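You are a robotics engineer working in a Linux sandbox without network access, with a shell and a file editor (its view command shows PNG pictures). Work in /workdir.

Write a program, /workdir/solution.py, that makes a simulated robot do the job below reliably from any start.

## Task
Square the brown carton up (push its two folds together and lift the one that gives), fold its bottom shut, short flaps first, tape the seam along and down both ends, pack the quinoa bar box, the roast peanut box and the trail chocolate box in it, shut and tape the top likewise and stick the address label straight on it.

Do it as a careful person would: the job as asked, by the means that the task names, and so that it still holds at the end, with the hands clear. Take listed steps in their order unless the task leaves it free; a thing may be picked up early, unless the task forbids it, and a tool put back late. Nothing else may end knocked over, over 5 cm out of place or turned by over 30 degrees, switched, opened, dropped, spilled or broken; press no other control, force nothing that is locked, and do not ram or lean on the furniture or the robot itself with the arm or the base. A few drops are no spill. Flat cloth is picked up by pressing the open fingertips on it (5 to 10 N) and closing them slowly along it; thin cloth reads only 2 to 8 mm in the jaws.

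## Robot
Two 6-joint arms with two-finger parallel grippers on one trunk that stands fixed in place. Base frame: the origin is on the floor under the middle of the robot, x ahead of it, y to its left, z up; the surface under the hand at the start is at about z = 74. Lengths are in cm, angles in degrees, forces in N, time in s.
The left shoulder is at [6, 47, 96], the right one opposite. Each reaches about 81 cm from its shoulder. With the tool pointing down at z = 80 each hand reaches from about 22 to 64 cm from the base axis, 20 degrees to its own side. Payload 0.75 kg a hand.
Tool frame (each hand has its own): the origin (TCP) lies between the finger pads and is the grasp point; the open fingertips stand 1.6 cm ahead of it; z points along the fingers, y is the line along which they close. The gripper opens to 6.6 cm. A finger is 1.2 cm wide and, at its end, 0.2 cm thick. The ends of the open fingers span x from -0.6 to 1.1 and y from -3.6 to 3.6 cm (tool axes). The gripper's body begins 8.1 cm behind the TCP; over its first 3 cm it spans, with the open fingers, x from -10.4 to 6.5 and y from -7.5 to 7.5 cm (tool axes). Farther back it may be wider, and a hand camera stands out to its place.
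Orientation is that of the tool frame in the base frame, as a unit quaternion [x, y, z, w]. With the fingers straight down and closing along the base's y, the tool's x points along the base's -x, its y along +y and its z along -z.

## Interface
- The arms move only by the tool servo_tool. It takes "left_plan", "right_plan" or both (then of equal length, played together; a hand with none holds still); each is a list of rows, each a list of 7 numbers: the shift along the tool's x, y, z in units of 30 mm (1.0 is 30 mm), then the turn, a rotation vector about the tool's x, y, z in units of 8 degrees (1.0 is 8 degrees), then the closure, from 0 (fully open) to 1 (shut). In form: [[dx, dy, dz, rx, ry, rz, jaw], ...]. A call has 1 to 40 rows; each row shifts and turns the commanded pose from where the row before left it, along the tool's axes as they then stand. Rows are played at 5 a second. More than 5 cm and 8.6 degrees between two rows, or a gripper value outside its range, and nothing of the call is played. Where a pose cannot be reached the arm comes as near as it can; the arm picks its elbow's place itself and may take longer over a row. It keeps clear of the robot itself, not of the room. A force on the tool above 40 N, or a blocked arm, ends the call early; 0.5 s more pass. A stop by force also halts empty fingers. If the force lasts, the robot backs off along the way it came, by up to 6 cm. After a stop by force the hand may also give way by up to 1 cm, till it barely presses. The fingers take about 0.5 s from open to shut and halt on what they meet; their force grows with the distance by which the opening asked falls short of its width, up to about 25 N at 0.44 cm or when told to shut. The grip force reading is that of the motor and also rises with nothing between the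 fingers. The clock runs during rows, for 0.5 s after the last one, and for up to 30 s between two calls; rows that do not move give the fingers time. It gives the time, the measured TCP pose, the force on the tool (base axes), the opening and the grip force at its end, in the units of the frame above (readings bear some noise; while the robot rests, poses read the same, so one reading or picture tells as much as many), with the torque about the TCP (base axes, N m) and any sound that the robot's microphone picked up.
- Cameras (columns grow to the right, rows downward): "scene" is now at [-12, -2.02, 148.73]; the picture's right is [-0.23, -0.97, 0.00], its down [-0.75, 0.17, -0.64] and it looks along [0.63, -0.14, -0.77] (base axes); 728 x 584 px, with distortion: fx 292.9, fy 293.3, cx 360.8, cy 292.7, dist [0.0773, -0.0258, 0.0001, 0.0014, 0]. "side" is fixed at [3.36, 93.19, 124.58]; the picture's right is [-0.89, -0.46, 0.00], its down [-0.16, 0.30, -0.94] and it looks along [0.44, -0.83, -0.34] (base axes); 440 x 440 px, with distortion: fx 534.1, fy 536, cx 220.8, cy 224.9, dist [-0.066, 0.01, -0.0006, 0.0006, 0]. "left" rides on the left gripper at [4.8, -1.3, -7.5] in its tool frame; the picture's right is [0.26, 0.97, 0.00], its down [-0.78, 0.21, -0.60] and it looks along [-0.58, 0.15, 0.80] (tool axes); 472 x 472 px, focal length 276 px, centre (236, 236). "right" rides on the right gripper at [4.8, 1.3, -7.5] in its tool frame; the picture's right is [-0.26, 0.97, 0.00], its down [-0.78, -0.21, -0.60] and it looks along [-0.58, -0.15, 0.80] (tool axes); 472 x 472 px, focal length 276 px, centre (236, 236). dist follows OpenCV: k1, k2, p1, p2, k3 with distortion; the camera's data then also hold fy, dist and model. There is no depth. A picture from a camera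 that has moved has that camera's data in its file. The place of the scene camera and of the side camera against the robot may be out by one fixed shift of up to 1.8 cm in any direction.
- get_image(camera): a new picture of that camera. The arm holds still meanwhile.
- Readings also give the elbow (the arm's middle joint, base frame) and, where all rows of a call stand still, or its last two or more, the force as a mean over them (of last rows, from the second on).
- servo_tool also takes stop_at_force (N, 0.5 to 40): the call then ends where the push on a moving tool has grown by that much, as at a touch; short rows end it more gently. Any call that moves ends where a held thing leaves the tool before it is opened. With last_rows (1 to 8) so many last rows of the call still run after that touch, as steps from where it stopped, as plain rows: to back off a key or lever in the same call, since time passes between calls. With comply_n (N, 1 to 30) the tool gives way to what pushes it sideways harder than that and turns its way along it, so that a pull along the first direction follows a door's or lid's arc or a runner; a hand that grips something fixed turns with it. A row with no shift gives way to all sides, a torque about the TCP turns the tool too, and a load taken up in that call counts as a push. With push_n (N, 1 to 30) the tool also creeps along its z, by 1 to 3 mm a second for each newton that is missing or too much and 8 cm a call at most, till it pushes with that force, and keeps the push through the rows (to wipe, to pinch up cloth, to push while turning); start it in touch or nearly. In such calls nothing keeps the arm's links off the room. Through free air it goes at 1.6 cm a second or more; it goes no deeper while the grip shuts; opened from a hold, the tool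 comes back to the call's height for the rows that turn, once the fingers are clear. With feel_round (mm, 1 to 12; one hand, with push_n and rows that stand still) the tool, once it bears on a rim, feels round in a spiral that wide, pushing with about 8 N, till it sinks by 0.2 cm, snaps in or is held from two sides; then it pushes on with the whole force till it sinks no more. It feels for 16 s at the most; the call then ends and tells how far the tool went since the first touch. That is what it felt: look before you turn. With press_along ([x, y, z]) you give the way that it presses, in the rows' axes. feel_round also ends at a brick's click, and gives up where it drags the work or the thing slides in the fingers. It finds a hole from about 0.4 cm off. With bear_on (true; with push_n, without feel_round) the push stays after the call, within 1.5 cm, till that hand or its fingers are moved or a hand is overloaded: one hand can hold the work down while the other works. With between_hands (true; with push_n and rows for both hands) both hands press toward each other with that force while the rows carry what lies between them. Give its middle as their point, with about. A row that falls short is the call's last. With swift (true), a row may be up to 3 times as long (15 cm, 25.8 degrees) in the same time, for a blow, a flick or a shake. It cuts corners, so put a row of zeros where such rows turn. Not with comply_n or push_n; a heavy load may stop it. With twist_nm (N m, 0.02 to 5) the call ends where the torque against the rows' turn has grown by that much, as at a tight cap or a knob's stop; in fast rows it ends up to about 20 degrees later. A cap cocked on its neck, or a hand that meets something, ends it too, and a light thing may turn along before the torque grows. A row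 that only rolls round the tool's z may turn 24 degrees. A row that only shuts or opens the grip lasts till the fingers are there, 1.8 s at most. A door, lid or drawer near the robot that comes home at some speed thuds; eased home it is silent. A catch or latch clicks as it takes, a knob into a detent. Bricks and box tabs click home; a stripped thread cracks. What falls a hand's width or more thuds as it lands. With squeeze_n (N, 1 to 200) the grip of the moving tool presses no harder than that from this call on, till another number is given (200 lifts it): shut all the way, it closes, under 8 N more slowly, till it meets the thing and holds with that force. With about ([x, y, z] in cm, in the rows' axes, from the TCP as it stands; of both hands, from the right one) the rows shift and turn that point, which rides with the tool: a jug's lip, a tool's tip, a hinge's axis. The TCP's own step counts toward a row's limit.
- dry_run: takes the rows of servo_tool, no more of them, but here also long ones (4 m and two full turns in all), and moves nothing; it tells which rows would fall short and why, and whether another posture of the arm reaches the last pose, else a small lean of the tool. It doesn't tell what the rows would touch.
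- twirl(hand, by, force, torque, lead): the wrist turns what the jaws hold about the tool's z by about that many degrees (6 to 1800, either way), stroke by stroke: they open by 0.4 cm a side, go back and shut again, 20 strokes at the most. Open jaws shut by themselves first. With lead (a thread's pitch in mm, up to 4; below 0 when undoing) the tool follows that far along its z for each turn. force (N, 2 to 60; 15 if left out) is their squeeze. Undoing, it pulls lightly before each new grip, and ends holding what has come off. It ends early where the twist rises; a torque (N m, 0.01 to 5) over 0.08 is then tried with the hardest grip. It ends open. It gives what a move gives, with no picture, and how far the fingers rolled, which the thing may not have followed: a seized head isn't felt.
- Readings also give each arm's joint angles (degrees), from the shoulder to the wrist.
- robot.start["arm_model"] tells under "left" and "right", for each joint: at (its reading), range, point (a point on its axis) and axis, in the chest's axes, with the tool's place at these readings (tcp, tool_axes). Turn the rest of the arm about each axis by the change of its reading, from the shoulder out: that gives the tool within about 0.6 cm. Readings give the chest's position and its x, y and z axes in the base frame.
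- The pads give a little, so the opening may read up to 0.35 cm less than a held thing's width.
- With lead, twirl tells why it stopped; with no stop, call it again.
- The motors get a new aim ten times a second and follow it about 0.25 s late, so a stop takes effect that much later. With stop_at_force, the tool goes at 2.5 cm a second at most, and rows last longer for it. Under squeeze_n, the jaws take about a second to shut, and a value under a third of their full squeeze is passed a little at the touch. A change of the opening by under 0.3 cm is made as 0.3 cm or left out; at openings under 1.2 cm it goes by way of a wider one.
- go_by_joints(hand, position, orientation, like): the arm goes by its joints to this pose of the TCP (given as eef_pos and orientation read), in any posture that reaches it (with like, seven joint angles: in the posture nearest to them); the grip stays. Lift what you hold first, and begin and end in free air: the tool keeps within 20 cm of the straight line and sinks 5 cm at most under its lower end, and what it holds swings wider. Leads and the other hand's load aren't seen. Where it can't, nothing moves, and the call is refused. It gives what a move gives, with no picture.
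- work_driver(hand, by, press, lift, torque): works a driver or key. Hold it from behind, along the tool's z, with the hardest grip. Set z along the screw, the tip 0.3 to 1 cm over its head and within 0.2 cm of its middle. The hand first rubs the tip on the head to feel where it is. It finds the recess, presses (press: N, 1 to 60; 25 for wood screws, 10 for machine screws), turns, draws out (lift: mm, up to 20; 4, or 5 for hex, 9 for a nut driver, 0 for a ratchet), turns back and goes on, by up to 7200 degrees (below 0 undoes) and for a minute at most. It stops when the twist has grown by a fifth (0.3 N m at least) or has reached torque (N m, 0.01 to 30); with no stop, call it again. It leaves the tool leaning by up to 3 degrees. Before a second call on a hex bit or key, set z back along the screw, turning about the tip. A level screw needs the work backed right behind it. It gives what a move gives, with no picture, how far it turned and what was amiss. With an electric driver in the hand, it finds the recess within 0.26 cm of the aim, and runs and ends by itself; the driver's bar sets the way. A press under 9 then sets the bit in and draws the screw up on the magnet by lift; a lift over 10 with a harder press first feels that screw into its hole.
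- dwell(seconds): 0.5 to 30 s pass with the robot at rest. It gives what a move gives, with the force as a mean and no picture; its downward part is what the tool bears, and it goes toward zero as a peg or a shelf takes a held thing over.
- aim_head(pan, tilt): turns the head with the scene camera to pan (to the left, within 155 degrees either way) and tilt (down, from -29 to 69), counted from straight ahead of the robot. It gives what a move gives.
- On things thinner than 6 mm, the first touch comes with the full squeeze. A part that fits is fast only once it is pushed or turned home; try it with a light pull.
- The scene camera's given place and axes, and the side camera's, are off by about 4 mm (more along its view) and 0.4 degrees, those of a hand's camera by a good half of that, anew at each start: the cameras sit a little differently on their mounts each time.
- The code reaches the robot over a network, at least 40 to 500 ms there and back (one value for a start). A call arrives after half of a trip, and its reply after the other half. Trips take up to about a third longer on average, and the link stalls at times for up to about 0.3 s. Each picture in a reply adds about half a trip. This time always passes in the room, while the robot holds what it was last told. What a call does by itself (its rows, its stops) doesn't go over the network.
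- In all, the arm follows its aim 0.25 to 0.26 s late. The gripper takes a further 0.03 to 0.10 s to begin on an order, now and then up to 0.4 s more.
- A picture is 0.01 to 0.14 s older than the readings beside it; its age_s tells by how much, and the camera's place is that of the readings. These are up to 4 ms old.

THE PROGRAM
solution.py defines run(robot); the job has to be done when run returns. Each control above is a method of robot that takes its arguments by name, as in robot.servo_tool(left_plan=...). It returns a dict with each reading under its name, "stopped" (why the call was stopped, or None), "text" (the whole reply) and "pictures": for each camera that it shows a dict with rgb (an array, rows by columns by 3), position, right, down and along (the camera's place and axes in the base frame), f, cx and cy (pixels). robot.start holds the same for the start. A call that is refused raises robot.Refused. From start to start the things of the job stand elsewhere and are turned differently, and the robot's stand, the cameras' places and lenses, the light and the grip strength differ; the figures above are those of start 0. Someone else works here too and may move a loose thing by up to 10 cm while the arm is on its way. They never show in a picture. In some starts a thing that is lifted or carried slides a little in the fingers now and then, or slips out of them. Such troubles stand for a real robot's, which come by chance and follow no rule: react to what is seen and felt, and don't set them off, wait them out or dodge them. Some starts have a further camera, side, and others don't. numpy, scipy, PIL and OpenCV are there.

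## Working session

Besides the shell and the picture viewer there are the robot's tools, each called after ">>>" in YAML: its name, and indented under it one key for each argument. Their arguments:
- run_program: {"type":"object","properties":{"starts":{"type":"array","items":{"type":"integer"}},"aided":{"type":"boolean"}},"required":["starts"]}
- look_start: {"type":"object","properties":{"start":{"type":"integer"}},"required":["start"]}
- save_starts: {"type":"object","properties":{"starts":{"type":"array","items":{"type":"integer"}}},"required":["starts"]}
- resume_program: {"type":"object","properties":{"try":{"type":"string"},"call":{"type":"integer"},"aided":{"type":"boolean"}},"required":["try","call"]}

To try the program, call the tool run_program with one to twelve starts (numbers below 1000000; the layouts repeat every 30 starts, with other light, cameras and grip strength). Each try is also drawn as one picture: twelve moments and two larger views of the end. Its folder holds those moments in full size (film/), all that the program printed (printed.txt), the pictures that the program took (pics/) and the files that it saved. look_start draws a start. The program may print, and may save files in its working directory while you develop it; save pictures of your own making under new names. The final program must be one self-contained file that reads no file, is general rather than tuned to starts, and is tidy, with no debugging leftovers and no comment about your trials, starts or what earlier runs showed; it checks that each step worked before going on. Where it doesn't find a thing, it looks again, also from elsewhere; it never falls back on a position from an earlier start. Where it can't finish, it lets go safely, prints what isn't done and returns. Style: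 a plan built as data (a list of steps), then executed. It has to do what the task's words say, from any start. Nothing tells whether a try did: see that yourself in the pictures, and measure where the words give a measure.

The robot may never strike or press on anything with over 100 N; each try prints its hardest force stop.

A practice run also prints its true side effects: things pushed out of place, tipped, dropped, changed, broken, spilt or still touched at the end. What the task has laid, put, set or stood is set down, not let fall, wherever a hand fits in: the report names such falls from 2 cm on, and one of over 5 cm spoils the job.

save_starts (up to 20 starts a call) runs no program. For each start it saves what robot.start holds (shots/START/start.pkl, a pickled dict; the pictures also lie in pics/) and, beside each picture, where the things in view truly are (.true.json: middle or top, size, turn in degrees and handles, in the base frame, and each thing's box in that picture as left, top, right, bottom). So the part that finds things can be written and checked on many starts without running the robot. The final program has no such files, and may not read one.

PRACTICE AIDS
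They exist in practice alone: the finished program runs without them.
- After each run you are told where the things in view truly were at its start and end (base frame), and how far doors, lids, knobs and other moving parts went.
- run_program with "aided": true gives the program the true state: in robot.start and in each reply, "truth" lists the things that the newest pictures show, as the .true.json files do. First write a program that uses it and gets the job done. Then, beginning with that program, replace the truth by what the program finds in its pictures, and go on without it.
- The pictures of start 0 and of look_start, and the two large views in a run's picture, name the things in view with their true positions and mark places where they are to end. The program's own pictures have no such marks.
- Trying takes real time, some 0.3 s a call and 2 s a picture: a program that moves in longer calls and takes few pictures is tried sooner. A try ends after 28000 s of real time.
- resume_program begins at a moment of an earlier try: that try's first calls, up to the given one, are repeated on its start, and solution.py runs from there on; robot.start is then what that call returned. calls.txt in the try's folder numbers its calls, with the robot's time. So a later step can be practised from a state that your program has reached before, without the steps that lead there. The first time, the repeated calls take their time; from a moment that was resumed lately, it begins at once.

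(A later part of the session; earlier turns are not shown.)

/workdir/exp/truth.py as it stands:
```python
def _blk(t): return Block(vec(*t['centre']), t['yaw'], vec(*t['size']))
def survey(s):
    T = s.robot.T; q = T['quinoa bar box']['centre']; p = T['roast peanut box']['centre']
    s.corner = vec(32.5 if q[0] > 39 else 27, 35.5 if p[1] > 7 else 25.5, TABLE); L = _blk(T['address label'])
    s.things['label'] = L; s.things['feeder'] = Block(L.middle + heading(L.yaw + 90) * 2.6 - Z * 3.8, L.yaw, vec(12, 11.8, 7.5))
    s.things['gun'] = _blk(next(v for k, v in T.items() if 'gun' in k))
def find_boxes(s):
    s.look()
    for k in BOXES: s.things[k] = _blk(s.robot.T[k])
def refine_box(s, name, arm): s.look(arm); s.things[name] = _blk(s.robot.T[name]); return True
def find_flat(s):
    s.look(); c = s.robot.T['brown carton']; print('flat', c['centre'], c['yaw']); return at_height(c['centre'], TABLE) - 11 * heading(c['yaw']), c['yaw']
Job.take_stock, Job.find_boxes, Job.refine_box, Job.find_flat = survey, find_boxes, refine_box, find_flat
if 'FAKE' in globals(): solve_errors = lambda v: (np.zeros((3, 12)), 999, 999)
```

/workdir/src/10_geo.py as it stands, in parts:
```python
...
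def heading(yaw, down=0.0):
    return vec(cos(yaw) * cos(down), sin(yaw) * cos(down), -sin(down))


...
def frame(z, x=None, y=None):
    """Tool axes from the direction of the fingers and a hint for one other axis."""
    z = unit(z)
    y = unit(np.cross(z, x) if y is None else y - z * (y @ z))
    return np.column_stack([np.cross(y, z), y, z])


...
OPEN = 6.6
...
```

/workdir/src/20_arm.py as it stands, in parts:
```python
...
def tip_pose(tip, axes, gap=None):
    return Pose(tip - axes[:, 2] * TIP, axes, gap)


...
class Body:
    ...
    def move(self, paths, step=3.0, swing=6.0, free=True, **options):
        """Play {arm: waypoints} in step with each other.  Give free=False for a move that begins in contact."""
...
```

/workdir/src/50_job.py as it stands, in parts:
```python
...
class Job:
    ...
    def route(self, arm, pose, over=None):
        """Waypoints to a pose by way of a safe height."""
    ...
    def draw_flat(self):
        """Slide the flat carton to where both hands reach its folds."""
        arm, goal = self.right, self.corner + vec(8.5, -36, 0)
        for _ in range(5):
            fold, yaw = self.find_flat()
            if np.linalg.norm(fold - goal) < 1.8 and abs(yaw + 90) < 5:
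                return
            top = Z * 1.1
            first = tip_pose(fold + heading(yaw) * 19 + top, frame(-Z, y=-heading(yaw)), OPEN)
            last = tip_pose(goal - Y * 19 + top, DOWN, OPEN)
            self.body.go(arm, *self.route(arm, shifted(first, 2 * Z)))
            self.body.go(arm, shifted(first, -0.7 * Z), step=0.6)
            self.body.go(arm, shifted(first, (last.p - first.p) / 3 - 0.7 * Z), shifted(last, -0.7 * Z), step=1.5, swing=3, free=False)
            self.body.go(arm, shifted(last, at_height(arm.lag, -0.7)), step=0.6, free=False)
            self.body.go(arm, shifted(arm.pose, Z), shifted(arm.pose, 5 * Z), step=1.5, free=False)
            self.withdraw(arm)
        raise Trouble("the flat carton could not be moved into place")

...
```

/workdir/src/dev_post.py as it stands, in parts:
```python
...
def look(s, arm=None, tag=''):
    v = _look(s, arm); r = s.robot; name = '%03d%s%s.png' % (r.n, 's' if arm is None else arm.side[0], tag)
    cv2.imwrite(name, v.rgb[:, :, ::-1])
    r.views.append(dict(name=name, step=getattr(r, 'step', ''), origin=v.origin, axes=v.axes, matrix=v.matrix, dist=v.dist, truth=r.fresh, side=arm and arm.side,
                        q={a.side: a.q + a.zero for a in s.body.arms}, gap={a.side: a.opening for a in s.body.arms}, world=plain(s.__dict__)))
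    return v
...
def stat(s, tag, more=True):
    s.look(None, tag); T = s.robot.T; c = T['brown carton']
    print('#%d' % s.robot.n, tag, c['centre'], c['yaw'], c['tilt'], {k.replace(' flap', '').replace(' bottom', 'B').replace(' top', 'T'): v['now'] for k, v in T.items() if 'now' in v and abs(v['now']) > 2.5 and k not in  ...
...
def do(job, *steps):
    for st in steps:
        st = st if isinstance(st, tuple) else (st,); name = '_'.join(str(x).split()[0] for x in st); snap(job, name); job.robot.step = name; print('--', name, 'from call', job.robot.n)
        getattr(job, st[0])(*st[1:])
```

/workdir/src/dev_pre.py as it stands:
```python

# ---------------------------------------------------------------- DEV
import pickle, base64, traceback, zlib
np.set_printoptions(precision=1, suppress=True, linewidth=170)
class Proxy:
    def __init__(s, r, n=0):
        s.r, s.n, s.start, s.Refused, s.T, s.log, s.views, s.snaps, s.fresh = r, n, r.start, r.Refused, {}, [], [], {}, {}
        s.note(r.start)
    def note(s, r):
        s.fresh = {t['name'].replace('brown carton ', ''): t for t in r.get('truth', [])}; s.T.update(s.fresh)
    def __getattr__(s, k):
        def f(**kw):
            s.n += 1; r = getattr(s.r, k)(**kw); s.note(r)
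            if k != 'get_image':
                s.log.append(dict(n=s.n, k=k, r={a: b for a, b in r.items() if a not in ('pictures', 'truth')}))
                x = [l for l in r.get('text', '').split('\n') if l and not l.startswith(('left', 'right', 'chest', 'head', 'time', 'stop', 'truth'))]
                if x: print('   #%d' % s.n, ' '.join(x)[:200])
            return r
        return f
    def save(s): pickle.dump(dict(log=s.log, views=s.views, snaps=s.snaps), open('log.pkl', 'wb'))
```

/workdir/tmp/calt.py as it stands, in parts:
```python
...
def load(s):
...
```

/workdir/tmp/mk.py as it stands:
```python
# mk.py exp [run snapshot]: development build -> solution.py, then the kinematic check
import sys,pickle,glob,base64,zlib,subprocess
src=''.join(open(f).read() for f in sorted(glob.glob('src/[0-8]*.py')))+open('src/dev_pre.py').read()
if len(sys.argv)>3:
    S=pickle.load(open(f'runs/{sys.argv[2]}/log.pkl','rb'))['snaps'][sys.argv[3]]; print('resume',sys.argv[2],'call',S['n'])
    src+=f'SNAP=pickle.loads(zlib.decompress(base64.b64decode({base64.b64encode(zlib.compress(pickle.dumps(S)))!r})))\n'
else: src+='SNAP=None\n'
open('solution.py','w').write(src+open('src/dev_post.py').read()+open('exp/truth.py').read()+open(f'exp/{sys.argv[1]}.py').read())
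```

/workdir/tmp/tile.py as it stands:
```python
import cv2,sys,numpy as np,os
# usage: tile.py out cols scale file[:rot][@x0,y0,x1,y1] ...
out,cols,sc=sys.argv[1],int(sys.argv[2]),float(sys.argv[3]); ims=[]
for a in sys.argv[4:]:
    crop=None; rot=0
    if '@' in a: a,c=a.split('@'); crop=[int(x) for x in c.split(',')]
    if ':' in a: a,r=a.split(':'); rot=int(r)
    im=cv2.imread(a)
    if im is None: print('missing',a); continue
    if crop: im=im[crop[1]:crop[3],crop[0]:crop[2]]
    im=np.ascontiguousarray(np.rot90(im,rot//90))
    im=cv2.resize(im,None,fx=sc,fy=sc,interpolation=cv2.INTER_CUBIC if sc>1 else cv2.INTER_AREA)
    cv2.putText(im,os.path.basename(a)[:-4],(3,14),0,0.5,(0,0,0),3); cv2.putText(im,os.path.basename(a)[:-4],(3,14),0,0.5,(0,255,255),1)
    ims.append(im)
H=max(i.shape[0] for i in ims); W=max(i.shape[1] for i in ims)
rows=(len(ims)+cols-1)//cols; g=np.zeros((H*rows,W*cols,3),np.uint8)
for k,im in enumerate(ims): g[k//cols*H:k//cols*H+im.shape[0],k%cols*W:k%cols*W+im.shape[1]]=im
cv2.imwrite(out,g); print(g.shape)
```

View /workdir/runs/022_start3/film.png

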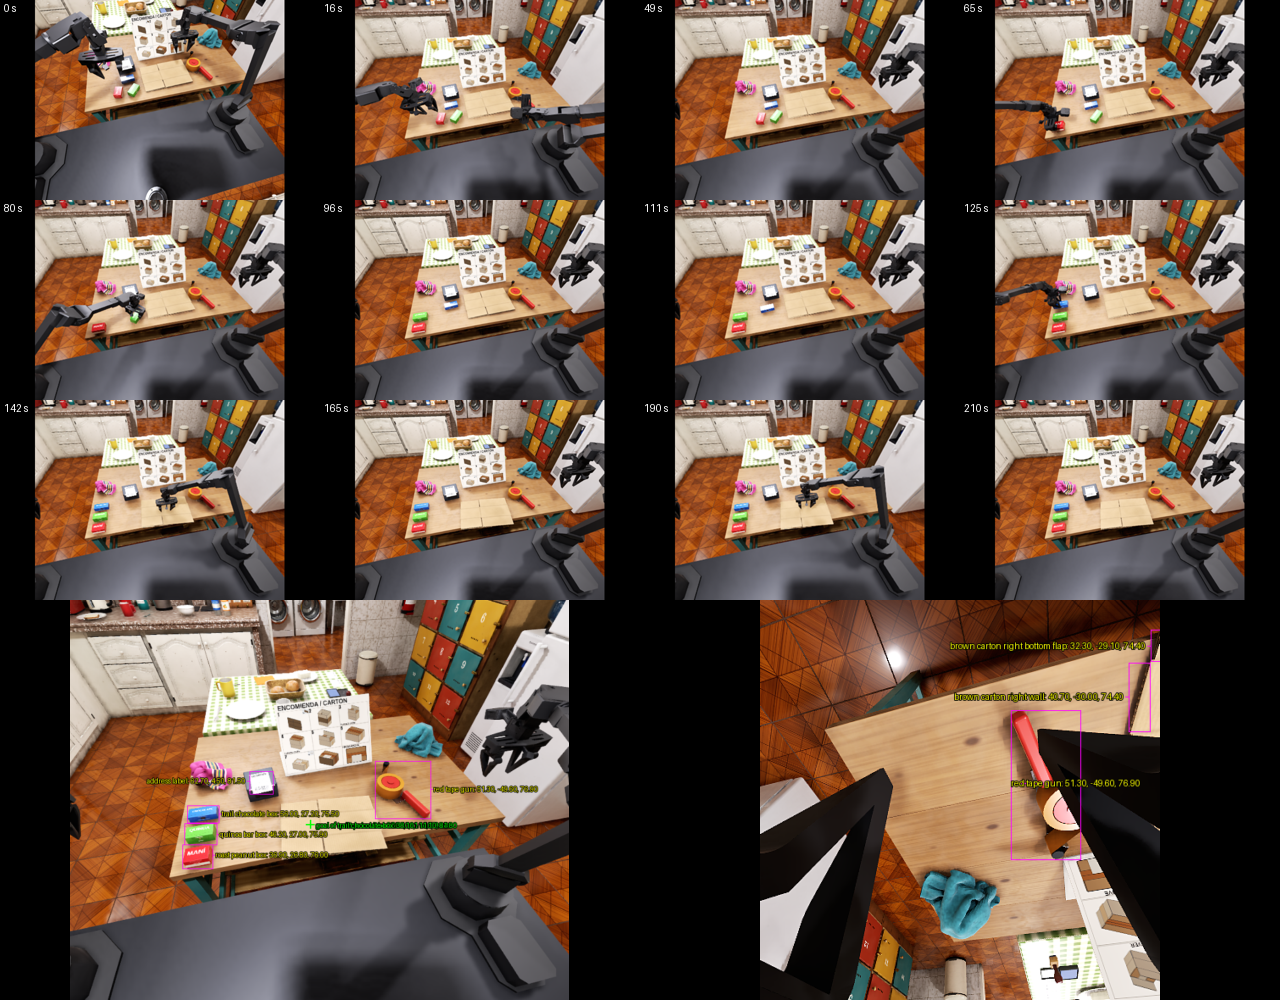

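```bash
cd /workdir && ls runs/022_start3 && cat > tmp/lg.py <<'E'
# lg.py run from to : readings
import sys,pickle,numpy as np
np.set_printoptions(precision=1,suppress=True,linewidth=200)
L=pickle.load(open(f'runs/{sys.argv[1]}/log.pkl','rb'))['log']
for e in L:
    if int(sys.argv[2])<=e['n']<=int(sys.argv[3]):
        r=e['r']; print(e['n'],e['k'][:5],r['time_s'],*['%s p%s F%s o%.2f'%(h[0].upper(),np.array(r[h+'_eef_pos']),np.array(r[h+'_force']).round(),r[h+'_opening']) for h in (sys.argv[4:] or ('left','right'))],r.get('stopped') or '')
E
python3 tmp/lg.py 022_start3 67 84 right
```

```text
003s.png
005l.png
006r.png
008l.png
009r.png
011l.png
012r.png
014l.png
015r.png
017l.png
018r.png
020l.png
021r.png
023l.png
024r.png
026l.png
027r.png
029s.png
031l.png
040s.png
042l.png
051s.png
057s.png
059l.png
068s.png
075s.png
082s.png
089s.png
096s.png
calls.txt
film
film.png
log.pkl
pics
printed.txt
solution.py
67 servo 133.1 R p[ 30.4 -61.8 103.6] F[-2.  2. -2.] o6.60 
69 servo 138.2 R p[ 51.9 -24.   79. ] F[1. 0. 2.] o6.60 
70 servo 139.9 R p[ 52.  -23.9  76.9] F[-6. -2. 18.] o6.60 
71 servo 142.3 R p[ 42.4 -19.6  77. ] F[7. 1. 8.] o6.60 
72 servo 143.4 R p[ 40.9 -18.9  77. ] F[7. 1. 8.] o6.60 
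73 servo 145.0 R p[ 41.  -19.1  81.7] F[-0.  1. -2.] o6.60 
74 servo 149.8 R p[ 29.7 -62.  103.6] F[-2.  2. -3.] o6.60 
76 servo 154.8 R p[ 41.7 -19.4  78.6] F[1. 1. 1.] o6.60 
77 servo 156.4 R p[ 41.6 -19.2  76.8] F[-6. -5. 26.] o6.60 
78 servo 157.6 R p[ 41.4 -19.1  76.9] F[-1. -2. 13.] o6.60 
79 servo 158.3 R p[ 41.3 -19.1  76.9] F[ 5.  1. 10.] o6.60 
80 servo 159.9 R p[ 41.4 -19.2  81.7] F[-0.  0. -2.] o6.60 
81 servo 164.7 R p[ 30.  -62.1 103.9] F[-3.  2. -2.] o6.60 
83 servo 169.8 R p[ 41.6 -19.1  79. ] F[0. 0. 2.] o6.60 
84 servo 171.5 R p[ 41.7 -19.2  76.9] F[-5. -3. 23.] o6.60 
```

```bash
cd /workdir && sed -i 's/< 1.8 and abs(yaw + 90) < 5/< 2.5 and abs(yaw + 90) < 12/' src/50_job.py && cat > exp/f2.py <<'E'
def dev(job):
    do(job,'square_up')
E
python3 tmp/mk.py f2 022_start3 end && python3 tmp/fake.py
```

```text
resume 022_start3 call 102
kinematics ok
```

>>> resume_program:
  try: "022_start3"
  call: 102
  aided: true

```text
start 3: the program ran to its end; ended at 227 s after 12 calls; force stops 0; side effects: parcel right is still touched; parcel back is still touched; parcel left is still touched; picture: runs/023_start3/film.png
truly, at the start (base frame, cm): brown carton middle [51.4, -16.3, 74.2], turned -88.0 degrees; quinoa bar box middle [41.2, 2.2, 75.9], turned -38.0 degrees; brown carton inside top [46.9, -16.4, 81.8], turned -88.0 degrees; roast peanut box middle [41.7, 12.8, 76.0], turned -13.0 degrees; trail chocolate box middle [53.0, 5.4, 75.5], turned -83.0 degrees; address label middle [62.7, 4.5, 81.5], turned -84.0 degrees; brown carton back wall middle [51.9, -31.2, 75.1], turned to 178.0 degrees (shut 90.0, open 0.0); brown carton back bottom flap middle [43.0, -31.5, 75.1], turned to 0.0 degrees (shut 90.0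, open 0.0); brown carton right bottom flap middle [43.5, -35.0, 74.4], turned to -0.0 degrees (shut 90.0, open 0.0); brown carton back top flap middle [60.7, -31.0, 75.1], turned to 0.0 degrees (shut 90.0, open 0.0); red tape gun middle [51.3, -49.6, 76.9], turned 15.0 degrees; brown carton front bottom flap middle [42.5, -16.5, 74.2], turned to 0.0 degrees (shut 90.0, open 0.0); brown carton left wall middle [51.3, -12.8, 74.8], turned to 2.0 degrees (shut 90.0, open 0.0); brown carton left bottom flap middle [42.8, -13.0, 74.8], turned to 0.0 degrees (shut 90.0, open 0.0); brown carton front top flap middle [60.3, -16.0, 74.2], turned to 0.0 degrees (shut 90.0, open 0.0); brown carton left top flap middle [59.8, -12.5, 74.8], turned to 0.0 degrees (shut 90.0, open 0.0)
truly, at the end (base frame, cm): brown carton middle [45.1, -8.0, 79.1], turned -92.0 degrees; quinoa bar box middle [46.2, 27.0, 75.9], turned -90.0 degrees; brown carton inside top [40.7, -4.4, 86.0], turned -92.0 degrees; roast peanut box middle [36.9, 26.8, 76.0], turned -90.0 degrees; trail chocolate box middle [56.0, 27.2, 75.5], turned -90.0 degrees; address label middle [62.7, 4.5, 81.5], turned -84.0 degrees; brown carton right wall middle [44.5, -24.4, 87.6], turned to 2.0 degrees (shut 90.0, open 0.0); brown carton left wall middle [45.2, -4.6, 78.1], turned to 2.0 degrees (shut 90.0, open 0.0); brown carton back wall middle [44.6, -21.0, 86.6], turned to 178.0 degrees (shut 90.0, open 0.0); brown carton right top flap middle [53.0, -24.7, 87.6], turned to -0.0 degrees (shut 90.0, open 0.0); brown carton right bottom flap middle [36.0, -24.1, 87.6], turned to -0.0 degrees (shut 90.0, open 0.0); brown carton left top flap middle [53.7, -4.9, 78.1], turned to 0.0 degrees (shut 90.0, open 0.0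); brown carton back top flap middle [53.5, -21.3, 86.6], turned to 0.0 degrees (shut 90.0, open 0.0); brown carton left bottom flap middle [36.7, -4.3, 78.1], turned to 0.0 degrees (shut 90.0, open 0.0); brown carton back bottom flap middle [35.7, -20.7, 86.6], turned to 0.0 degrees (shut 90.0, open 0.0); brown carton front top flap middle [53.9, -8.3, 79.1], turned to 0.0 degrees (shut 90.0, open 0.0)
truly, parts that move: brown carton back wall turns from 90 (shut) to 0 (open) degrees: 178 at the start, 178 to 178 on the way, 178 at the end; brown carton back bottom flap turns from 90 (shut) to 0 (open) degrees: 0 at the start, 0 to 0 on the way, 0 at the end; brown carton right bottom flap turns from 90 (shut) to 0 (open) degrees: -0 at the start, -0 to -0 on the way, -0 at the end; brown carton back top flap turns from 90 (shut) to 0 (open) degrees: 0 at the start, 0 to 0 on the way, 0 at the end; brown carton front bottom flap turns from 90 (shut) to 0 (open) degrees: 0 at the start, 0 to 0 on the way, 0 at the end; brown carton left wall turns from 90 (shut) to 0 (open) degrees: 2 at the start, 2 to 2 on the way, 2 at the end; brown carton left bottom flap turns from 90 (shut) to 0 (open) degrees: 0 at the start, 0 to 0 on the way, 0 at the end; brown carton front top flap turns from 90 (shut) to 0 (open) degrees: 0 at the start, 0 to 0 on the way, 0 at the end
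-- square_up from call 102
flat [42.5, -11.6, 74.2] -96.0
#107 pinch [42.6, -11.0, 74.2] -96.0 0 {} L tip[45.  -0.4 74.7] lag[-1.4 -1.3 -0.3] F[-8. 14. 11.] R tip[ 40.8 -35.3  74.8] lag[-0.5  1.9 -0.2] F[ -9. -12.  12.]
hinge 21.677555556037674
#109 a10 [42.7, -11.0, 74.6] -95.0 2 {} L tip[45.  -0.4 74.7] lag[-1.4 -1.3 -0.2] F[-7. 14. 11.] R tip[ 41.  -35.2  76.4] lag[-0.7  2.5  0.1] F[ -0. -13.  -4.]
#111 a20 [42.9, -11.0, 75.4] -95.0 7 {} L tip[45.  -0.4 74.7] lag[-1.4 -1.2 -0.3] F[-7. 15. 12.] R tip[ 41.4 -35.   79. ] lag[-1.   2.9  0. ] F[ -0. -14.  -2.]
#113 a35 [43.0, -10.8, 76.5] -94.0 12 {} L tip[45.  -0.4 74.7] lag[-1.4 -1.3 -0.3] F[-8. 16. 11.] R tip[ 41.8 -34.3  82.6] lag[-1.3  3.6 -0.1] F[ -0. -18.   0.]
>> #114    ~~^^^^^^^^^^^^^^^^^
  File "solution.py", line 646, in do
    getattr(job, st[0])(*st[1:])
    ~~~~~~~~~~~~~~~~~~~^^^^^^^^^
  File "solution.py", line 579, in square_up
    body.move({right: [fork(a, 0.8, 0.2) for a in (45, 55, 65, 75)] + [fork(85, 0.5, 0.7)], left: [stop(0.4)]}, step=1.0, free=False); stat(self, 'a85')
    ~~~~~~~~~^^^^^^^^^^^^^^^^^^^^^^^^^^^^^^^^^^^^^^^^^^^^^^^^^^^^^^^^^^^^^^^^^^^^^^^^^^^^^^^^^^^^^^^^^^^^^^^^^^^^^^^^^^^^^^^^^^^^^^^^
  File "solution.py", line 217, in move
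    raise Trouble("the move was stopped: " + reply["stopped"])
<run_path>.Trouble: the move was stopped: stopped in row 14 (right hand): the arm was blocked; the commanded pose is now the measured one
 L tip[46.6  1.6 74.8] lag[0. 0. 0.] F[-2.  3.  4.] R tip[ 44.7 -28.4  88.9] lag[0. 0. 0.] F[2. 1. 2.]
end at call 114
```

```bash
cd /workdir && python3 tmp/tile.py tmp/a.png 2 2 runs/023_start3/{107spinch,109sa10,111sa20,113sa35}.png@200,220,500,400; ls runs/023_start3/film; python3 tmp/lg.py 023_start3 100 120
```

```text
(720, 1200, 3)
00_0s.png
01_26s.png
02_49s.png
03_73s.png
04_96s.png
05_111s.png
06_133s.png
07_150s.png
08_180s.png
09_210s.png
10_221s.png
11_227s.png
104 servo 215.5 L p[43.1  2.1 77.3] F[-4.  3.  2.] o6.57 R p[ 40.1 -37.7  77.9] F[ 1. -0.  1.] o3.60 
105 servo 216.8 L p[43.3  2.1 75.6] F[-3.  4.  6.] o6.60 R p[ 39.7 -37.8  76.1] F[-2. -1.  9.] o3.57 
106 servo 219.2 L p[44.2  1.  75.5] F[-8. 14. 11.] o6.60 R p[ 40.5 -35.5  76.1] F[ -9. -12.  12.] o3.76 
108 servo 220.5 L p[44.2  1.  75.5] F[-7. 14. 11.] o6.60 R p[ 40.8 -35.5  77.8] F[ -0. -13.  -4.] o3.82 
110 servo 222.1 L p[44.3  1.  75.5] F[-7. 15. 12.] o6.60 R p[ 41.2 -35.2  80.4] F[ -0. -14.  -2.] o3.86 
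112 servo 223.9 L p[44.3  1.  75.5] F[-8. 16. 11.] o6.60 R p[ 41.7 -34.6  84. ] F[ -0. -18.   0.] o3.89 
114 servo 227.3 L p[45.9  2.9 75.6] F[-2.  3.  4.] o6.58 R p[ 44.6 -28.6  90.3] F[2. 1. 2.] o3.85 stopped in row 14 (right hand): the arm was blocked; the commanded pose is now the measured one
```

View /workdir/runs/023_start3/film.png

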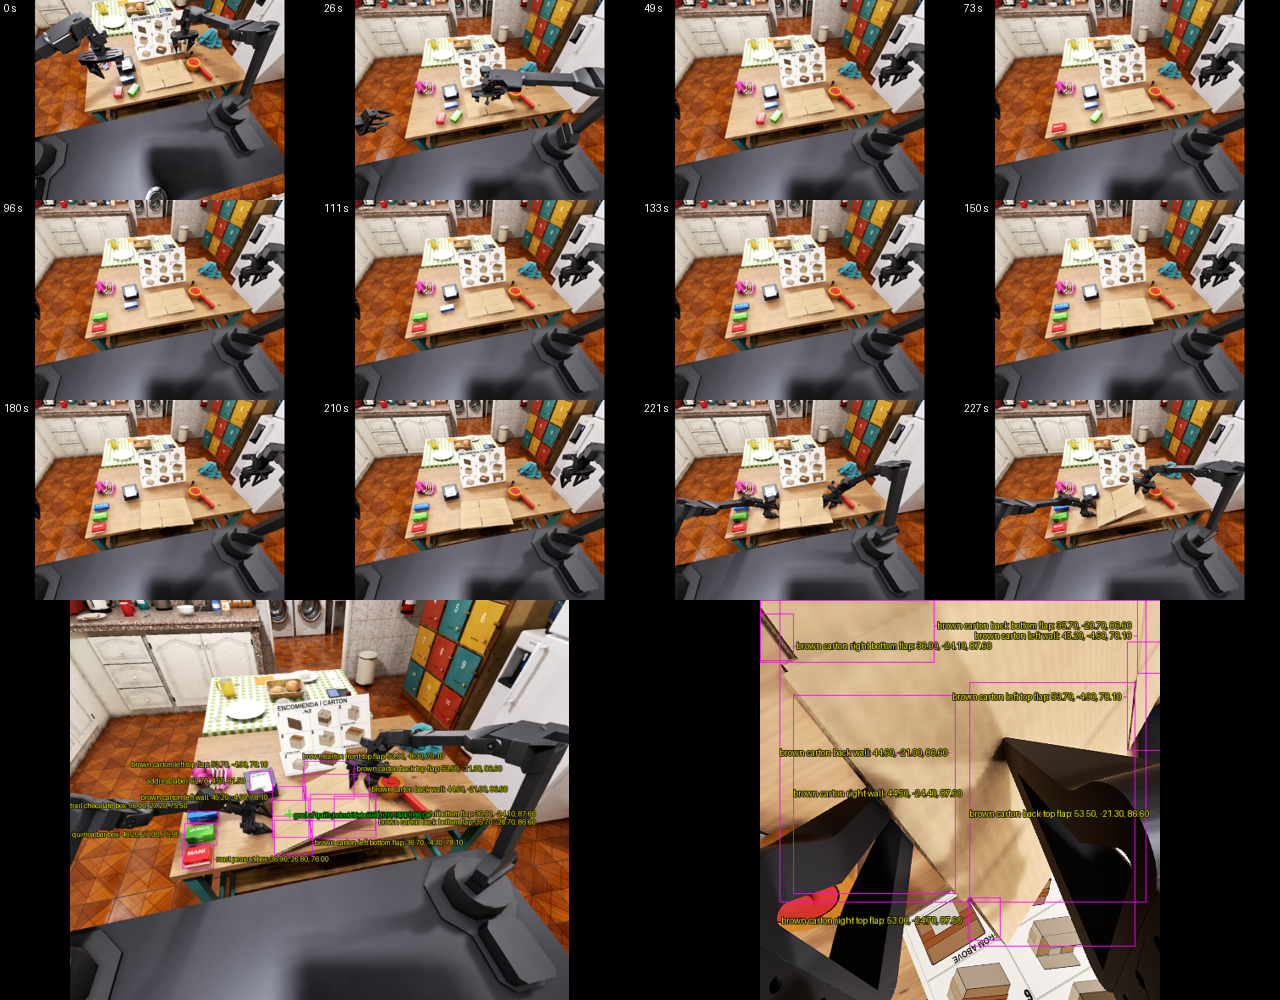

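```bash
cd /workdir && ls runs; grep -l "135" exp/e*.py; cat exp/e7.py | head -60; for r in runs/01[3-7]*; do echo $r; head -c 1500 $r/printed.txt; done
```

```text
002_start3
003_start3
004_start3
004_start4
005_start3
006_start3
007_start3
008_start3
009_start3
010_start3
011_start3
012_start3
013_start3
014_start3
015_start3
016_start3
017_start3
018_start3
019_start3
020_start3
021_start0
021_start1
021_start3
022_start3
023_start3
exp/e10.py
exp/e5.py
exp/e6.py
def run(robot):
    b=resume(robot); b.quiet=True
    c=b.T['brown carton']; a=heading(c['yaw']); p0,R0=b.cmd['right']; pl,RL=b.cmd['left']
    def st(tag):
        b.pic('scene',tag); L=b.last; print(b.ncall,tag,b.T['left wall']['now'],b.T['brown carton']['centre'],b.T['brown carton']['yaw'],b.T['brown carton']['tilt'],'R',L['right_eef_pos'],L['right_force'],'L',L['left_eef_pos'],L['left_force'])
    b.go('right',p0-a*1,step=.3); st('a')
    p0=p0-a*1
    C=p0-a*12.7
    for k,(th,rad) in enumerate([(3,12.7),(6,12.7),(12,12.8),(25,13.2),(45,13.6),(70,14),(90,14),(100,14)]):
        b.go('right',C+rad*(a*np.cos(np.radians(th))+Z*np.sin(np.radians(th))),step=.7); st(f's{k}')
    b.go('right',b.cmd['right'][0]+a*7,step=1); st('s8')
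    b.dwell(5); st('s9'); b.angles()
    b.save()
runs/013_start3
#29  r p [ 40.6 -20.6  76.9] e [ 1.6 -0.6  0.6] re [-0.1 -1.4 -0.3] F [7.3, 0.4, 9.0] op 6.6 q [ 38.  34. 100.  -1.  45.  39.] 
32 d 2.0 [41.6, -13.5, 74.2] -95.0 0 R [40.34, -20.81, 87.23] [-0.1, 0.2, -2.2] L [0.9, 0.3, -3.1]
#34  l p [42.6  0.1 75.6] e [-0.2  0.   0.4] re [ 0.3  0.3 -0.1] F [-4.7, 5.1, 4.8] op 6.6 q [ 43.  52.  73.  44.  40. -83.] 
#34  r p [ 39.1 -41.8  75.7] e [0.  0.2 0.5] re [ 0.6 -0.5  0. ] F [-5.7, -0.6, 6.9] op 6.55 q [ -11.   30.  126.   56.   44. -144.] 
36 pinch 2.0 [43.0, -13.0, 74.2] -97.0 0 R [40.47, -40.19, 75.71] [-3.0, -17.4, 14.8] L [-5.3, 16.9, 10.5]
38 s0 2.0 [43.0, -13.0, 74.4] -97.0 1 R [40.36, -39.96, 76.61] [0.2, -15.1, -3.8] L [-5.5, 17.7, 12.0]
40 s1 10.1 [43.2, -12.9, 74.2] -97.0 0 R [40.54, -39.68, 78.05] [-0.1, -18.6, -2.0] L [-5.4, 19.4, 11.6]
42 s2 22.4 [43.2, -12.9, 74.2] -97.0 0 R [40.51, -38.81, 81.09] [-0.8, -16.8, 1.7] L [-5.7, 19.0, 11.7]
44 s3 41.8 [43.2, -12.9, 74.2] -97.0 0 R [40.53, -36.2, 85.27] [-1.3, -12.7, 5.2] L [-4.1, 19.2, 11.8]
46 s4 62.1 [43.2, -13.0, 74.2] -97.0 0 R [41.46, -32.3, 88.6] [-4.2, -14.7, 20.5] L [-4.8, 18.4, 10.0]
48 s5 85.7 [43.3, -13.1, 74.2] -98.0 0 R [42.04, -26.53, 90.46] [0.1, -7.8, 21.0] L [-1.7, 15.2, 6.9]
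#49  r p [ 42.4 -26.1  90.5] e [ 1.7 -2.8  2.2] re [ 1.4 -1.9 -4.2] F [1.9, 1.3, 0.8] op 6.6 q [ 15.  10. 116.  48.  46. -98.] stopped in row the force on the tool passed its limit at 41
50 s6 81.2 [43.5, -13.0, 75.3] -98.0 6 R [42.44, -26.13, 90.48] [1.9, 1.3, 0.8] L [0.5, -0.2, 4.2]
runs/014_start3
#34  l p [42.5  0.2 75.7] e [-0.3 -0.1  0.6] re [-0.   0.6 -0.2] F [-4.8, 5.5, 6.7] op 6.6 q [  41.   53.   78.   65.   40. -104.] 
#34  r p [ 39.2 -41.8  75.7] e [0.1 0.2 0.5] re [ 0.3 -0.2  0. ] F [-4.6, -0.9, 5.4] op 6.57 q [ -11.   30.  125.   55.   44. -143.] 
36 pinch 2.0 [42.3, -13.0, 74.2] -97.0 0 R [ 0.71 -1.9   0.34] [-1.8, -13.2, 11.7] L [-4.4, 12.7, 8.6]
hinge 21.532292071070067
38 s0 2.1 [42.6, -12.8, 74.7] -96.0 3 R [ 0.79 -2.25 -0.43] [1.2, -12.9, -3.4] L [-5.2, 13.7, 10.0]
40 s1 2.1 [42.7, -12.7, 75.4] -96.0 7 R [ 0.77 -2.59 -0.49] [0.4, -14.6, -2.4] L [-6.0, 16.0, 11.6]
42 s2 34.6 [42.6, -12.8, 74.2] -97.0 0 R [ 0.32 -1.67 -0.39] [-2.8, -8.0, 1.5] L [-4.6, 14.5, 10.2]
44 s3 49.8 [42.6, -12.9, 74.2] -97.0 0 R [ 0.4  -1.12 -0.28] [0.6, -5.7, 0.6] L [-4.8, 12.1, 10.1]
46 s4 69.5 [42.6, -13.0, 74.2] -97.0 0 R [ 0.64 -1.17  0.12] [0.8, -5.7, 5.6] L [-2.3, 11.4, 6.9]
48 s5 87.1 [42.2, -13.5, 74.2] -97.0 0 R [ 0.57 -0.65  0.7 ] [-0.9, -3.4, 8.3] L [-2.4, 8.3, 5.6]
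50 away 87.4 [42.1, -13.5, 74.2] -97.0 0 R [ 0.57 -0.57  0.72] [-1.1, -3.6, 7.6] L [4.6, -1.3, -1.4]
52 o100 101.3 [41.9, -13.3, 74.2] -97.0 0 R [ 0.4  -0.37  0.68] [-0.3, -2.0, 5.2] L [4.0, -2.3, -1.9]
54 o120 63.6 [43.3, 1.0, 74.2] -96.0 0 R [-0.1  -0.35  0.1 ] [-2.7, -2.0, 1.0] L [4.6, -2.4, -1.9]
56 o145 39.5 [44.5, 10.4, 74.2] -97.0 0 R [-0.05 -0.36  0.16] [-2.1, -2.5, 1.3] L [3.8, -2.3, -2.2]
58 o170 34.9 [44.7, 12.3, 74.2] -96.0 0 R [ 0.05 -0.37  0.22] [-3.4, -2.1, 3.1] L [3.4, -2.7, -3.3]
60 r170 3runs/015_start3
54 a0 103.0 [41.9, -13.3, 74.2] -97.0 0 R [0.45 0.01 0.96] [-1.8, -0.2, 9.4] L [4.5, -2.5, -2.0]
56 a1 68.5 [43.3, -4.4, 74.2] -96.0 0 R [0.37 0.03 0.64] [0.9, -0.4, 1.9] L [4.1, -3.0, -2.9]
58 a2 52.7 [43.3, -2.3, 74.2] -96.0 0 R [ 0.28 -0.23  0.46] [0.1, 0.0, 1.5] L [3.5, -2.5, -2.2]
60 a3 44.2 [43.3, -2.3, 74.2] -96.0 0 R [-0.08 -0.2   0.16] [-3.2, -1.5, 1.0] L [4.7, -1.7, -2.7]
62 a4 44.2 [43.3, -2.3, 74.2] -96.0 0 R [-0.17 -0.2   0.1 ] [-3.4, -2.0, 0.6] L [4.0, -2.3, -2.6]
64 a5 44.2 [43.3, -2.3, 74.2] -96.0 0 R [-0.09 -0.24  0.16] [-3.5, -0.8, 1.4] L [4.8, -2.4, -2.5]
66 a6 37.7 [43.2, -1.0, 74.2] -95.0 0 R [ 0.06 -0.31  0.14] [-3.2, -2.2, 1.0] L [4.1, -2.3, -2.5]
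runs/016_start3
50 rest 29.8 [41.8, -14.2, 74.2] -96.0 0 R [0.47 0.14 0.4 ] [1.2, 0.1, 0.0] L [-3.0, 4.9, 5.2]
(array([-12.98,  40.03, 124.17,  80.15,  77.29, 106.11]), np.float64(33.46648629610506))
!! ik  right 5 / 19 d 29.8 [-16.97  13.68 132.36  66.01  59.6  175.33]
52 v 29.8 [41.8, -14.2, 74.2] -96.0 0 R [-0.35 -5.27  6.11] [-0.1, -0.6, 1.1] L [-2.5, 4.6, 5.2]
54 v70 29.8 [41.8, -14.2, 74.2] -96.0 0 R [ 6.62 -7.25 -0.37] [-4.1, 0.7, 0.9] L [-3.2, 4.6, 4.9]
56 v85 29.8 [41.8, -14.2, 74.2] -96.0 0 R [ 7.65 -7.95 -2.01] [-5.2, -0.4, 0.4] L [-3.4, 4.7, 5.0]
58 away 29.8 [41.8, -14.2, 74.2] -96.0 0 R [ 7.71 -7.95 -1.97] [-3.9, 0.1, 0.1] L [4.1, -2.4, -1.3]
60 o100 29.8 [41.8, -14.2, 74.2] -96.0 0 R [ 8.87 -8.69 -3.67] [-6.0, 0.1, 0.4] L [4.2, -2.3, -2.3]
!! ik  right 1 / 2 d 38.8 [ 25.93  17.3  111.64  47.5   40.77 178.76]
62 o110 25.4 [41.6, -13.9, 74.2] -94.0 0 R [ 9.32 -9.34 -4.75] [-6.0, -0.6, 1.3] L [3.7, -1.8, -4.0]
!! ik  right 0 / 3 d 39.8 [  28.24   18.75  109.04   42.64   40.38 -175.1 ]
64 o125 14.5 [40.6, -13.3, 74.2] -90.0 0 R [  9.25 -10.22  -5.81] [-6.9, -2.6, 1.7] L [4.1, -2.9, -1.5]
66 o145 2.0 [39.9, -13.0, 74.2] -87.0 0 R [  8.25 -11.7   -5.61] [-7.9, -3.5, 4.6] L [4.3, -2.5, -3.0]
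68 o165 2.0 [39.9, -13.0, 74.2] -87.0 0 R [  7.99 -13.99  -1.31] [4.2, 0.5, 6.3] L [4.5, -2.0, -1.9]
!! ik  right 10 / 29 d 39.7 [  27.75   17.95  109.39   42.32   40.97 -175.06]
70 r165 4.3 [39.8, -13.0, 74.2] -87.0 0 R [ 1.47 -7.63  5.32] [0.8, 0.3, -2.5] L [4.5, -3.0, -1.9]
72 e 4.3 [39.8, -13runs/017_start3
50 rest 29.8 [41.8, -14.2, 74.2] -96.0 0 R [0.45 0.09 0.39] [1.4, 0.1, -0.1] L [-3.0, 4.7, 5.1]
(array([-12.92,  39.88, 124.23,  80.16,  77.19, -73.79]), np.float64(33.44138500596025))
52 v 26.6 [42.8, -13.2, 74.2] -94.0 0 R [ 2.15 -3.85  1.01] [-0.6, -20.6, 9.6] L [-5.5, 14.3, 14.1]
#53  r p [ 42.3 -38.5  82.6] e [  1.8 -11.   -5.1] re [18.3 -6.3 -7.9] F [-1.8, 0.1, 2.9] op 3.4 q [-18.  37. 124.  83.  76. -73.] stopped in row the arm was blocked (hand on something outsi
54 v70 25.5 [43.3, -12.9, 74.2] -95.0 0 R [0. 0. 0.] [-1.8, 0.1, 2.9] L [-0.8, 1.5, 0.9]
#55  r p [ 44.3 -32.1  89.1] e [ 3.4 -7.5  1.1] re [ 6.4 -4.6 -8.6] F [0.5, -0.2, 0.9] op 4.01 q [ -1.  15. 124.  76.  54. -43.] stopped in row: the arm was blocked (hand on something outs
56 v85 52.8 [44.4, -11.8, 74.2] -95.0 0 R [0. 0. 0.] [0.5, -0.2, 0.9] L [-0.8, 0.4, 0.7]
58 away 30.0 [44.4, -11.7, 74.2] -95.0 0 R [-0.02 -0.03 -0.01] [1.4, -0.2, 1.5] L [4.3, -1.8, -2.4]
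60 o100 30.0 [44.4, -11.7, 74.2] -95.0 0 R [-0.61 -0.13 -0.41] [-2.9, -1.2, 0.4] L [4.6, -1.3, -2.7]
62 o110 30.0 [44.4, -11.7, 74.2] -95.0 0 R [-0.58 -0.12 -0.26] [-3.2, -1.7, -0.1] L [4.6, -1.5, -2.5]
64 o125 30.0 [44.4, -11.7, 74.2] -95.0 0 R [-0.52 -0.24 -0.29] [-3.6, -3.0, 0.4] L [4.5, -1.5, -2.7]
66 o145 22.2 [44.5, -11.1, 74.2] -95.0 0 R [-0.48 -0.27 -0.32] [-3.2, -3.7, 1.1] L [4.4, -2.5, -2.4]
68 o165 7.1 [44.6, -10.5, 74.2] -95.0 0 R [-0.45 -0.26 -0.34] [-3.0, -3.0, 1.2] L [5.6, -2.1, -2.3]
70 r165 8.7 [44.5, -10.5, 74.2] -95.0 0 R [-0.62  0.
```

View /workdir/tmp/a.png

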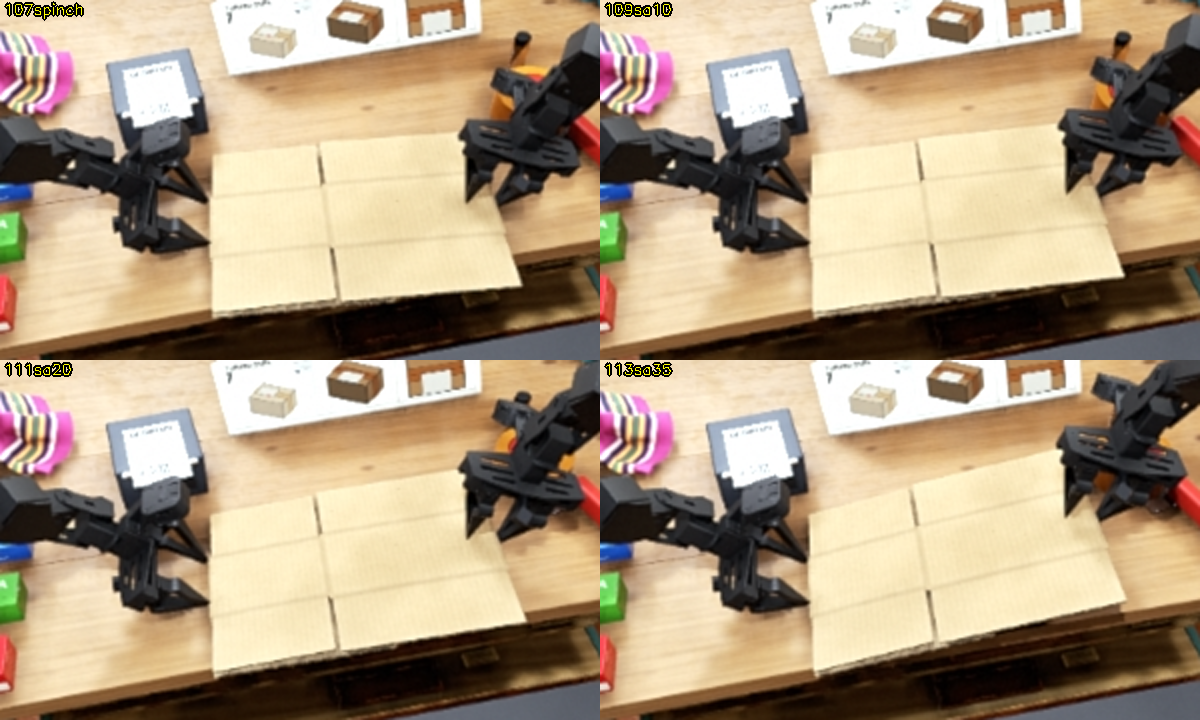

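```bash
cd /workdir && cat > exp/f2.py <<'E'
def dev(job):
    body, left, right = job.body, job.left, job.right
    fold, yaw = job.find_flat(); along = heading(yaw)
    def stop(inward, pitch, up=0.0):
        axes = frame(heading(yaw, pitch), x=-Z)
        return tip_pose(fold + along * inward + Z * (up - 0.15) - 0.9 * axes[:, 0], axes, OPEN)
    def pusher(inward, pitch, up=0.0):
        axes = frame(heading(yaw + 180, pitch), x=-Z)
        return tip_pose(fold + along * (37 - inward) + Z * (up - 0.15) - 0.9 * axes[:, 0], axes, OPEN)
    for lp, rp in ((75, 55), (60, 45), (45, 45)):
        body.move({left: job.route(left, stop(-3, lp, 2), 78), right: job.route(right, pusher(-3, rp, 2), 78)})
        body.move({left: [stop(-3, lp)], right: [pusher(-3, rp)]}, step=0.6); stat(job, 'down')
        body.move({left: [stop(-1, lp)], right: [pusher(0, rp)]}, step=0.5, free=False); stat(job, 'pinch'); job.look(left); job.look(right)
        body.move({right: [pusher(0.3, rp, 1.8)]}, step=0.5, free=False); stat(job, 'lift')
        for k in range(1, 8):
            body.move({left: [stop(-1 + 0.2 * k, lp)], right: [pusher(0.3 + 0.4 * k, rp, 1.8)]}, step=0.5, free=False); stat(job, f'k{k}')
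            if job.robot.T['left wall']['now'] > 4: return
        body.move({right: [pusher(0.3, rp, 0.3), pusher(-3, rp, 0.3)], left: [stop(-1, lp), stop(-3, lp)]}, step=0.8, free=False)
E
python3 tmp/mk.py f2 022_start3 end && python3 tmp/fake.py | tail -3
```

```text
resume 022_start3 call 102Traceback (most recent call last):
  File "/workdir/tmp/fake.py", line 29, in <module>
    with contextlib.redirect_stdout(o): G['run'](F(r))
                                        ~~~~~~~~^^^^^^
  File "<string>", line 642, in run
  File "<string>", line 607, in save
AttributeError: Can't get local object 'Proxy.__getattr__.<locals>.f'
```

>>> resume_program:
  try: "022_start3"
  call: 102
  aided: true

```text
start 3: the program crashed; ended at 225 s after 22 calls; force stops 0; side effects: parcel is still touched; parcel right is still touched; parcel back is still touched; parcel left is still touched; picture: runs/024_start3/film.png
truly, at the start (base frame, cm): brown carton middle [51.4, -16.3, 74.2], turned -88.0 degrees; quinoa bar box middle [41.2, 2.2, 75.9], turned -38.0 degrees; brown carton inside top [46.9, -16.4, 81.8], turned -88.0 degrees; roast peanut box middle [41.7, 12.8, 76.0], turned -13.0 degrees; trail chocolate box middle [53.0, 5.4, 75.5], turned -83.0 degrees; address label middle [62.7, 4.5, 81.5], turned -84.0 degrees; brown carton back wall middle [51.9, -31.2, 75.1], turned to 178.0 degrees (shut 90.0, open 0.0); brown carton back bottom flap middle [43.0, -31.5, 75.1], turned to 0.0 degrees (shut 90.0, open 0.0); brown carton right bottom flap middle [43.5, -35.0, 74.4], turned to -0.0 degrees (shut 90.0, open 0.0); brown carton back top flap middle [60.7, -31.0, 75.1], turned to 0.0 degrees (shut 90.0, open 0.0); red tape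 gun middle [51.3, -49.6, 76.9], turned 15.0 degrees; brown carton front bottom flap middle [42.5, -16.5, 74.2], turned to 0.0 degrees (shut 90.0, open 0.0); brown carton left wall middle [51.3, -12.8, 74.8], turned to 2.0 degrees (shut 90.0, open 0.0); brown carton left bottom flap middle [42.8, -13.0, 74.8], turned to 0.0 degrees (shut 90.0, open 0.0); brown carton front top flap middle [60.3, -16.0, 74.2], turned to 0.0 degrees (shut 90.0, open 0.0); brown carton left top flap middle [59.8, -12.5, 74.8], turned to 0.0 degrees (shut 90.0, open 0.0)
truly, at the end (base frame, cm): brown carton middle [44.4, -10.5, 74.2], turned -97.0 degrees; quinoa bar box middle [46.2, 27.0, 75.9], turned -90.0 degrees; brown carton inside top [40.0, -10.0, 81.8], turned -97.0 degrees; roast peanut box middle [36.9, 26.8, 76.0], turned -90.0 degrees; trail chocolate box middle [56.0, 27.2, 75.5], turned -90.0 degrees; address label middle [62.7, 4.5, 81.5], turned -84.0 degrees; brown carton left wall middle [44.8, -6.9, 75.4], turned to 6.4 degrees (shut 90.0, open 0.0); brown carton right wall middle [42.3, -28.9, 75.0], turned to 6.3 degrees (shut 90.0, open 0.0); brown carton left top flap middle [53.3, -7.9, 75.4], turned to 0.0 degrees (shut 90.0, open 0.0); brown carton left bottom flap middle [36.4, -6.0, 75.4], turned to 0.0 degrees (shut 90.0, open 0.0); brown carton right bottom flap middle [33.9, -27.9, 75.0], turned to -0.0 degrees (shut 90.0, open 0.0); brown carton back wall middle [42.7, -25.3, 76.2], turned to 173.7 degrees (shut 90.0, open 0.0); brown carton right top flap middle [50.7, -29.8, 75.0], turned to 0.0 degrees (shut 90.0, open 0.0); brown carton front top flap middle [53.2, -11.5, 74.2], turned to 0.1 degrees (shut 90.0, open 0.0); brown carton front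 bottom flap middle [35.6, -9.5, 74.2], turned to 0.0 degrees (shut 90.0, open 0.0); brown carton back bottom flap middle [33.9, -24.3, 76.2], turned to 0.0 degrees (shut 90.0, open 0.0)
truly, parts that move: brown carton back wall turns from 90 (shut) to 0 (open) degrees: 178 at the start, 173.7 to 178 on the way, 173.7 at the end; brown carton back bottom flap turns from 90 (shut) to 0 (open) degrees: 0 at the start, 0 to 0 on the way, 0 at the end; brown carton right bottom flap turns from 90 (shut) to 0 (open) degrees: -0 at the start, -0 to -0 on the way, -0 at the end; brown carton back top flap turns from 90 (shut) to 0 (open) degrees: 0 at the start, 0 to 0 on the way, 0 at the end; brown carton front bottom flap turns from 90 (shut) to 0 (open) degrees: 0 at the start, 0 to 0 on the way, 0 at the end; brown carton left wall turns from 90 (shut) to 0 (open) degrees: 2 at the start, 2 to 6.4 on the way, 6.4 at the end; brown carton left bottom flap turns from 90 (shut) to 0 (open) degrees: 0 at the start, 0 to 0 on the way, 0 at the end; brown carton front top flap turns from 90 (shut) to 0 (open) degrees: 0 at the start, 0 to 0.1 on the way, 0.1 at the end
flat [42.5, -11.6, 74.2] -96.0
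#106 down [42.5, -11.6, 74.2] -96.0 0 {} L tip[44.3  1.1 74.6] lag[-0.4  0.3 -0.5] F[-4.  4.  2.] R tip[ 39.7 -39.7  74.6] lag[-0.2 -0.  -0.2] F[-4. -2. 12.]
#108 pinch [42.5, -11.6, 74.2] -96.0 0 {} L tip[44.2 -0.7 74.6] lag[-0.5  0.2 -0.5] F[-5.  6.  1.] R tip[ 40.5 -39.4  74.6] lag[-0.6  2.7 -0.2] F[ -9. -14.  19.]
#112 lift [43.2, -11.0, 74.5] -96.0 2 {} L tip[44.7 -0.1 74.4] lag[-1.  -0.4 -0.3] F[-5.  8.  2.] R tip[ 39.9 -37.1  76. ] lag[-0.   0.7  0.2] F[ 1. -4. -3.]
#114 k1 [43.3, -10.9, 74.5] -96.0 2 {} L tip[44.8 -0.1 74.4] lag[-1.2 -0.6 -0.3] F[-6. 12.  2.] R tip[ 40.  -37.1  76. ] lag[-0.   1.   0.2] F[ 0. -6. -2.]
#116 k2 [43.5, -10.8, 74.5] -96.0 2 {} L tip[45.1 -0.  74.4] lag[-1.5 -0.9 -0.3] F[-6. 13.  3.] R tip[ 40.3 -37.   76. ] lag[-0.3  1.4  0.2] F[ 1. -8. -1.]
#118 k3 [43.8, -10.7, 74.5] -96.0 2 {} L tip[45.4  0.  74.4] lag[-1.7 -1.1 -0.4] F[-7. 14.  4.] R tip[ 40.4 -36.9  75.9] lag[-0.3  1.7  0.2] F[-2. -9. -1.]
#120 k4 [44.0, -10.7, 74.5] -96.0 2 {} L tip[45.7  0.1 74.4] lag[-2.  -1.4 -0.3] F[-6. 16.  5.] R tip[ 40.6 -36.8  75.9] lag[-0.5  2.   0.2] F[ -2. -11.  -1.]
#122 k5 [44.3, -10.5, 74.5] -96.0 2 {} L tip[46.   0.4 74.3] lag[-2.4 -1.9 -0.3] F[-6. 16.  5.] R tip[ 40.8 -36.6  76. ] lag[-0.6  2.2  0.2] F[ -4. -12.  -0.]
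#124 k6 [44.4, -10.5, 74.2] -97.0 0 {'left wall': 6.3} L tip[46.2  0.3 74.4] lag[-2.6 -2.  -0.4] F[-8. 18.  5.] R tip[ 41.  -36.6  76. ] lag[-0.8  2.5  0.2] F[ -4. -15.   1.]
Traceback (most recent call last):
  File "solution.py", line 642, in run
    snap(job, 'end'); r.save(); print('end at call', r.n)
                      ~~~~~~^^
  File "solution.py", line 607, in save
    def save(s): pickle.dump(dict(log=s.log, views=s.views, snaps=s.snaps), open('log.pkl', 'wb'))
                 ~~~~~~~~~~~^^^^^^^^^^^^^^^^^^^^^^^^^^^^^^^^^^^^^^^^^^^^^^^^^^^^^^^^^^^^^^^^^^^^^^
AttributeError: Can't get local object 'Proxy.__getattr__.<locals>.f'
```

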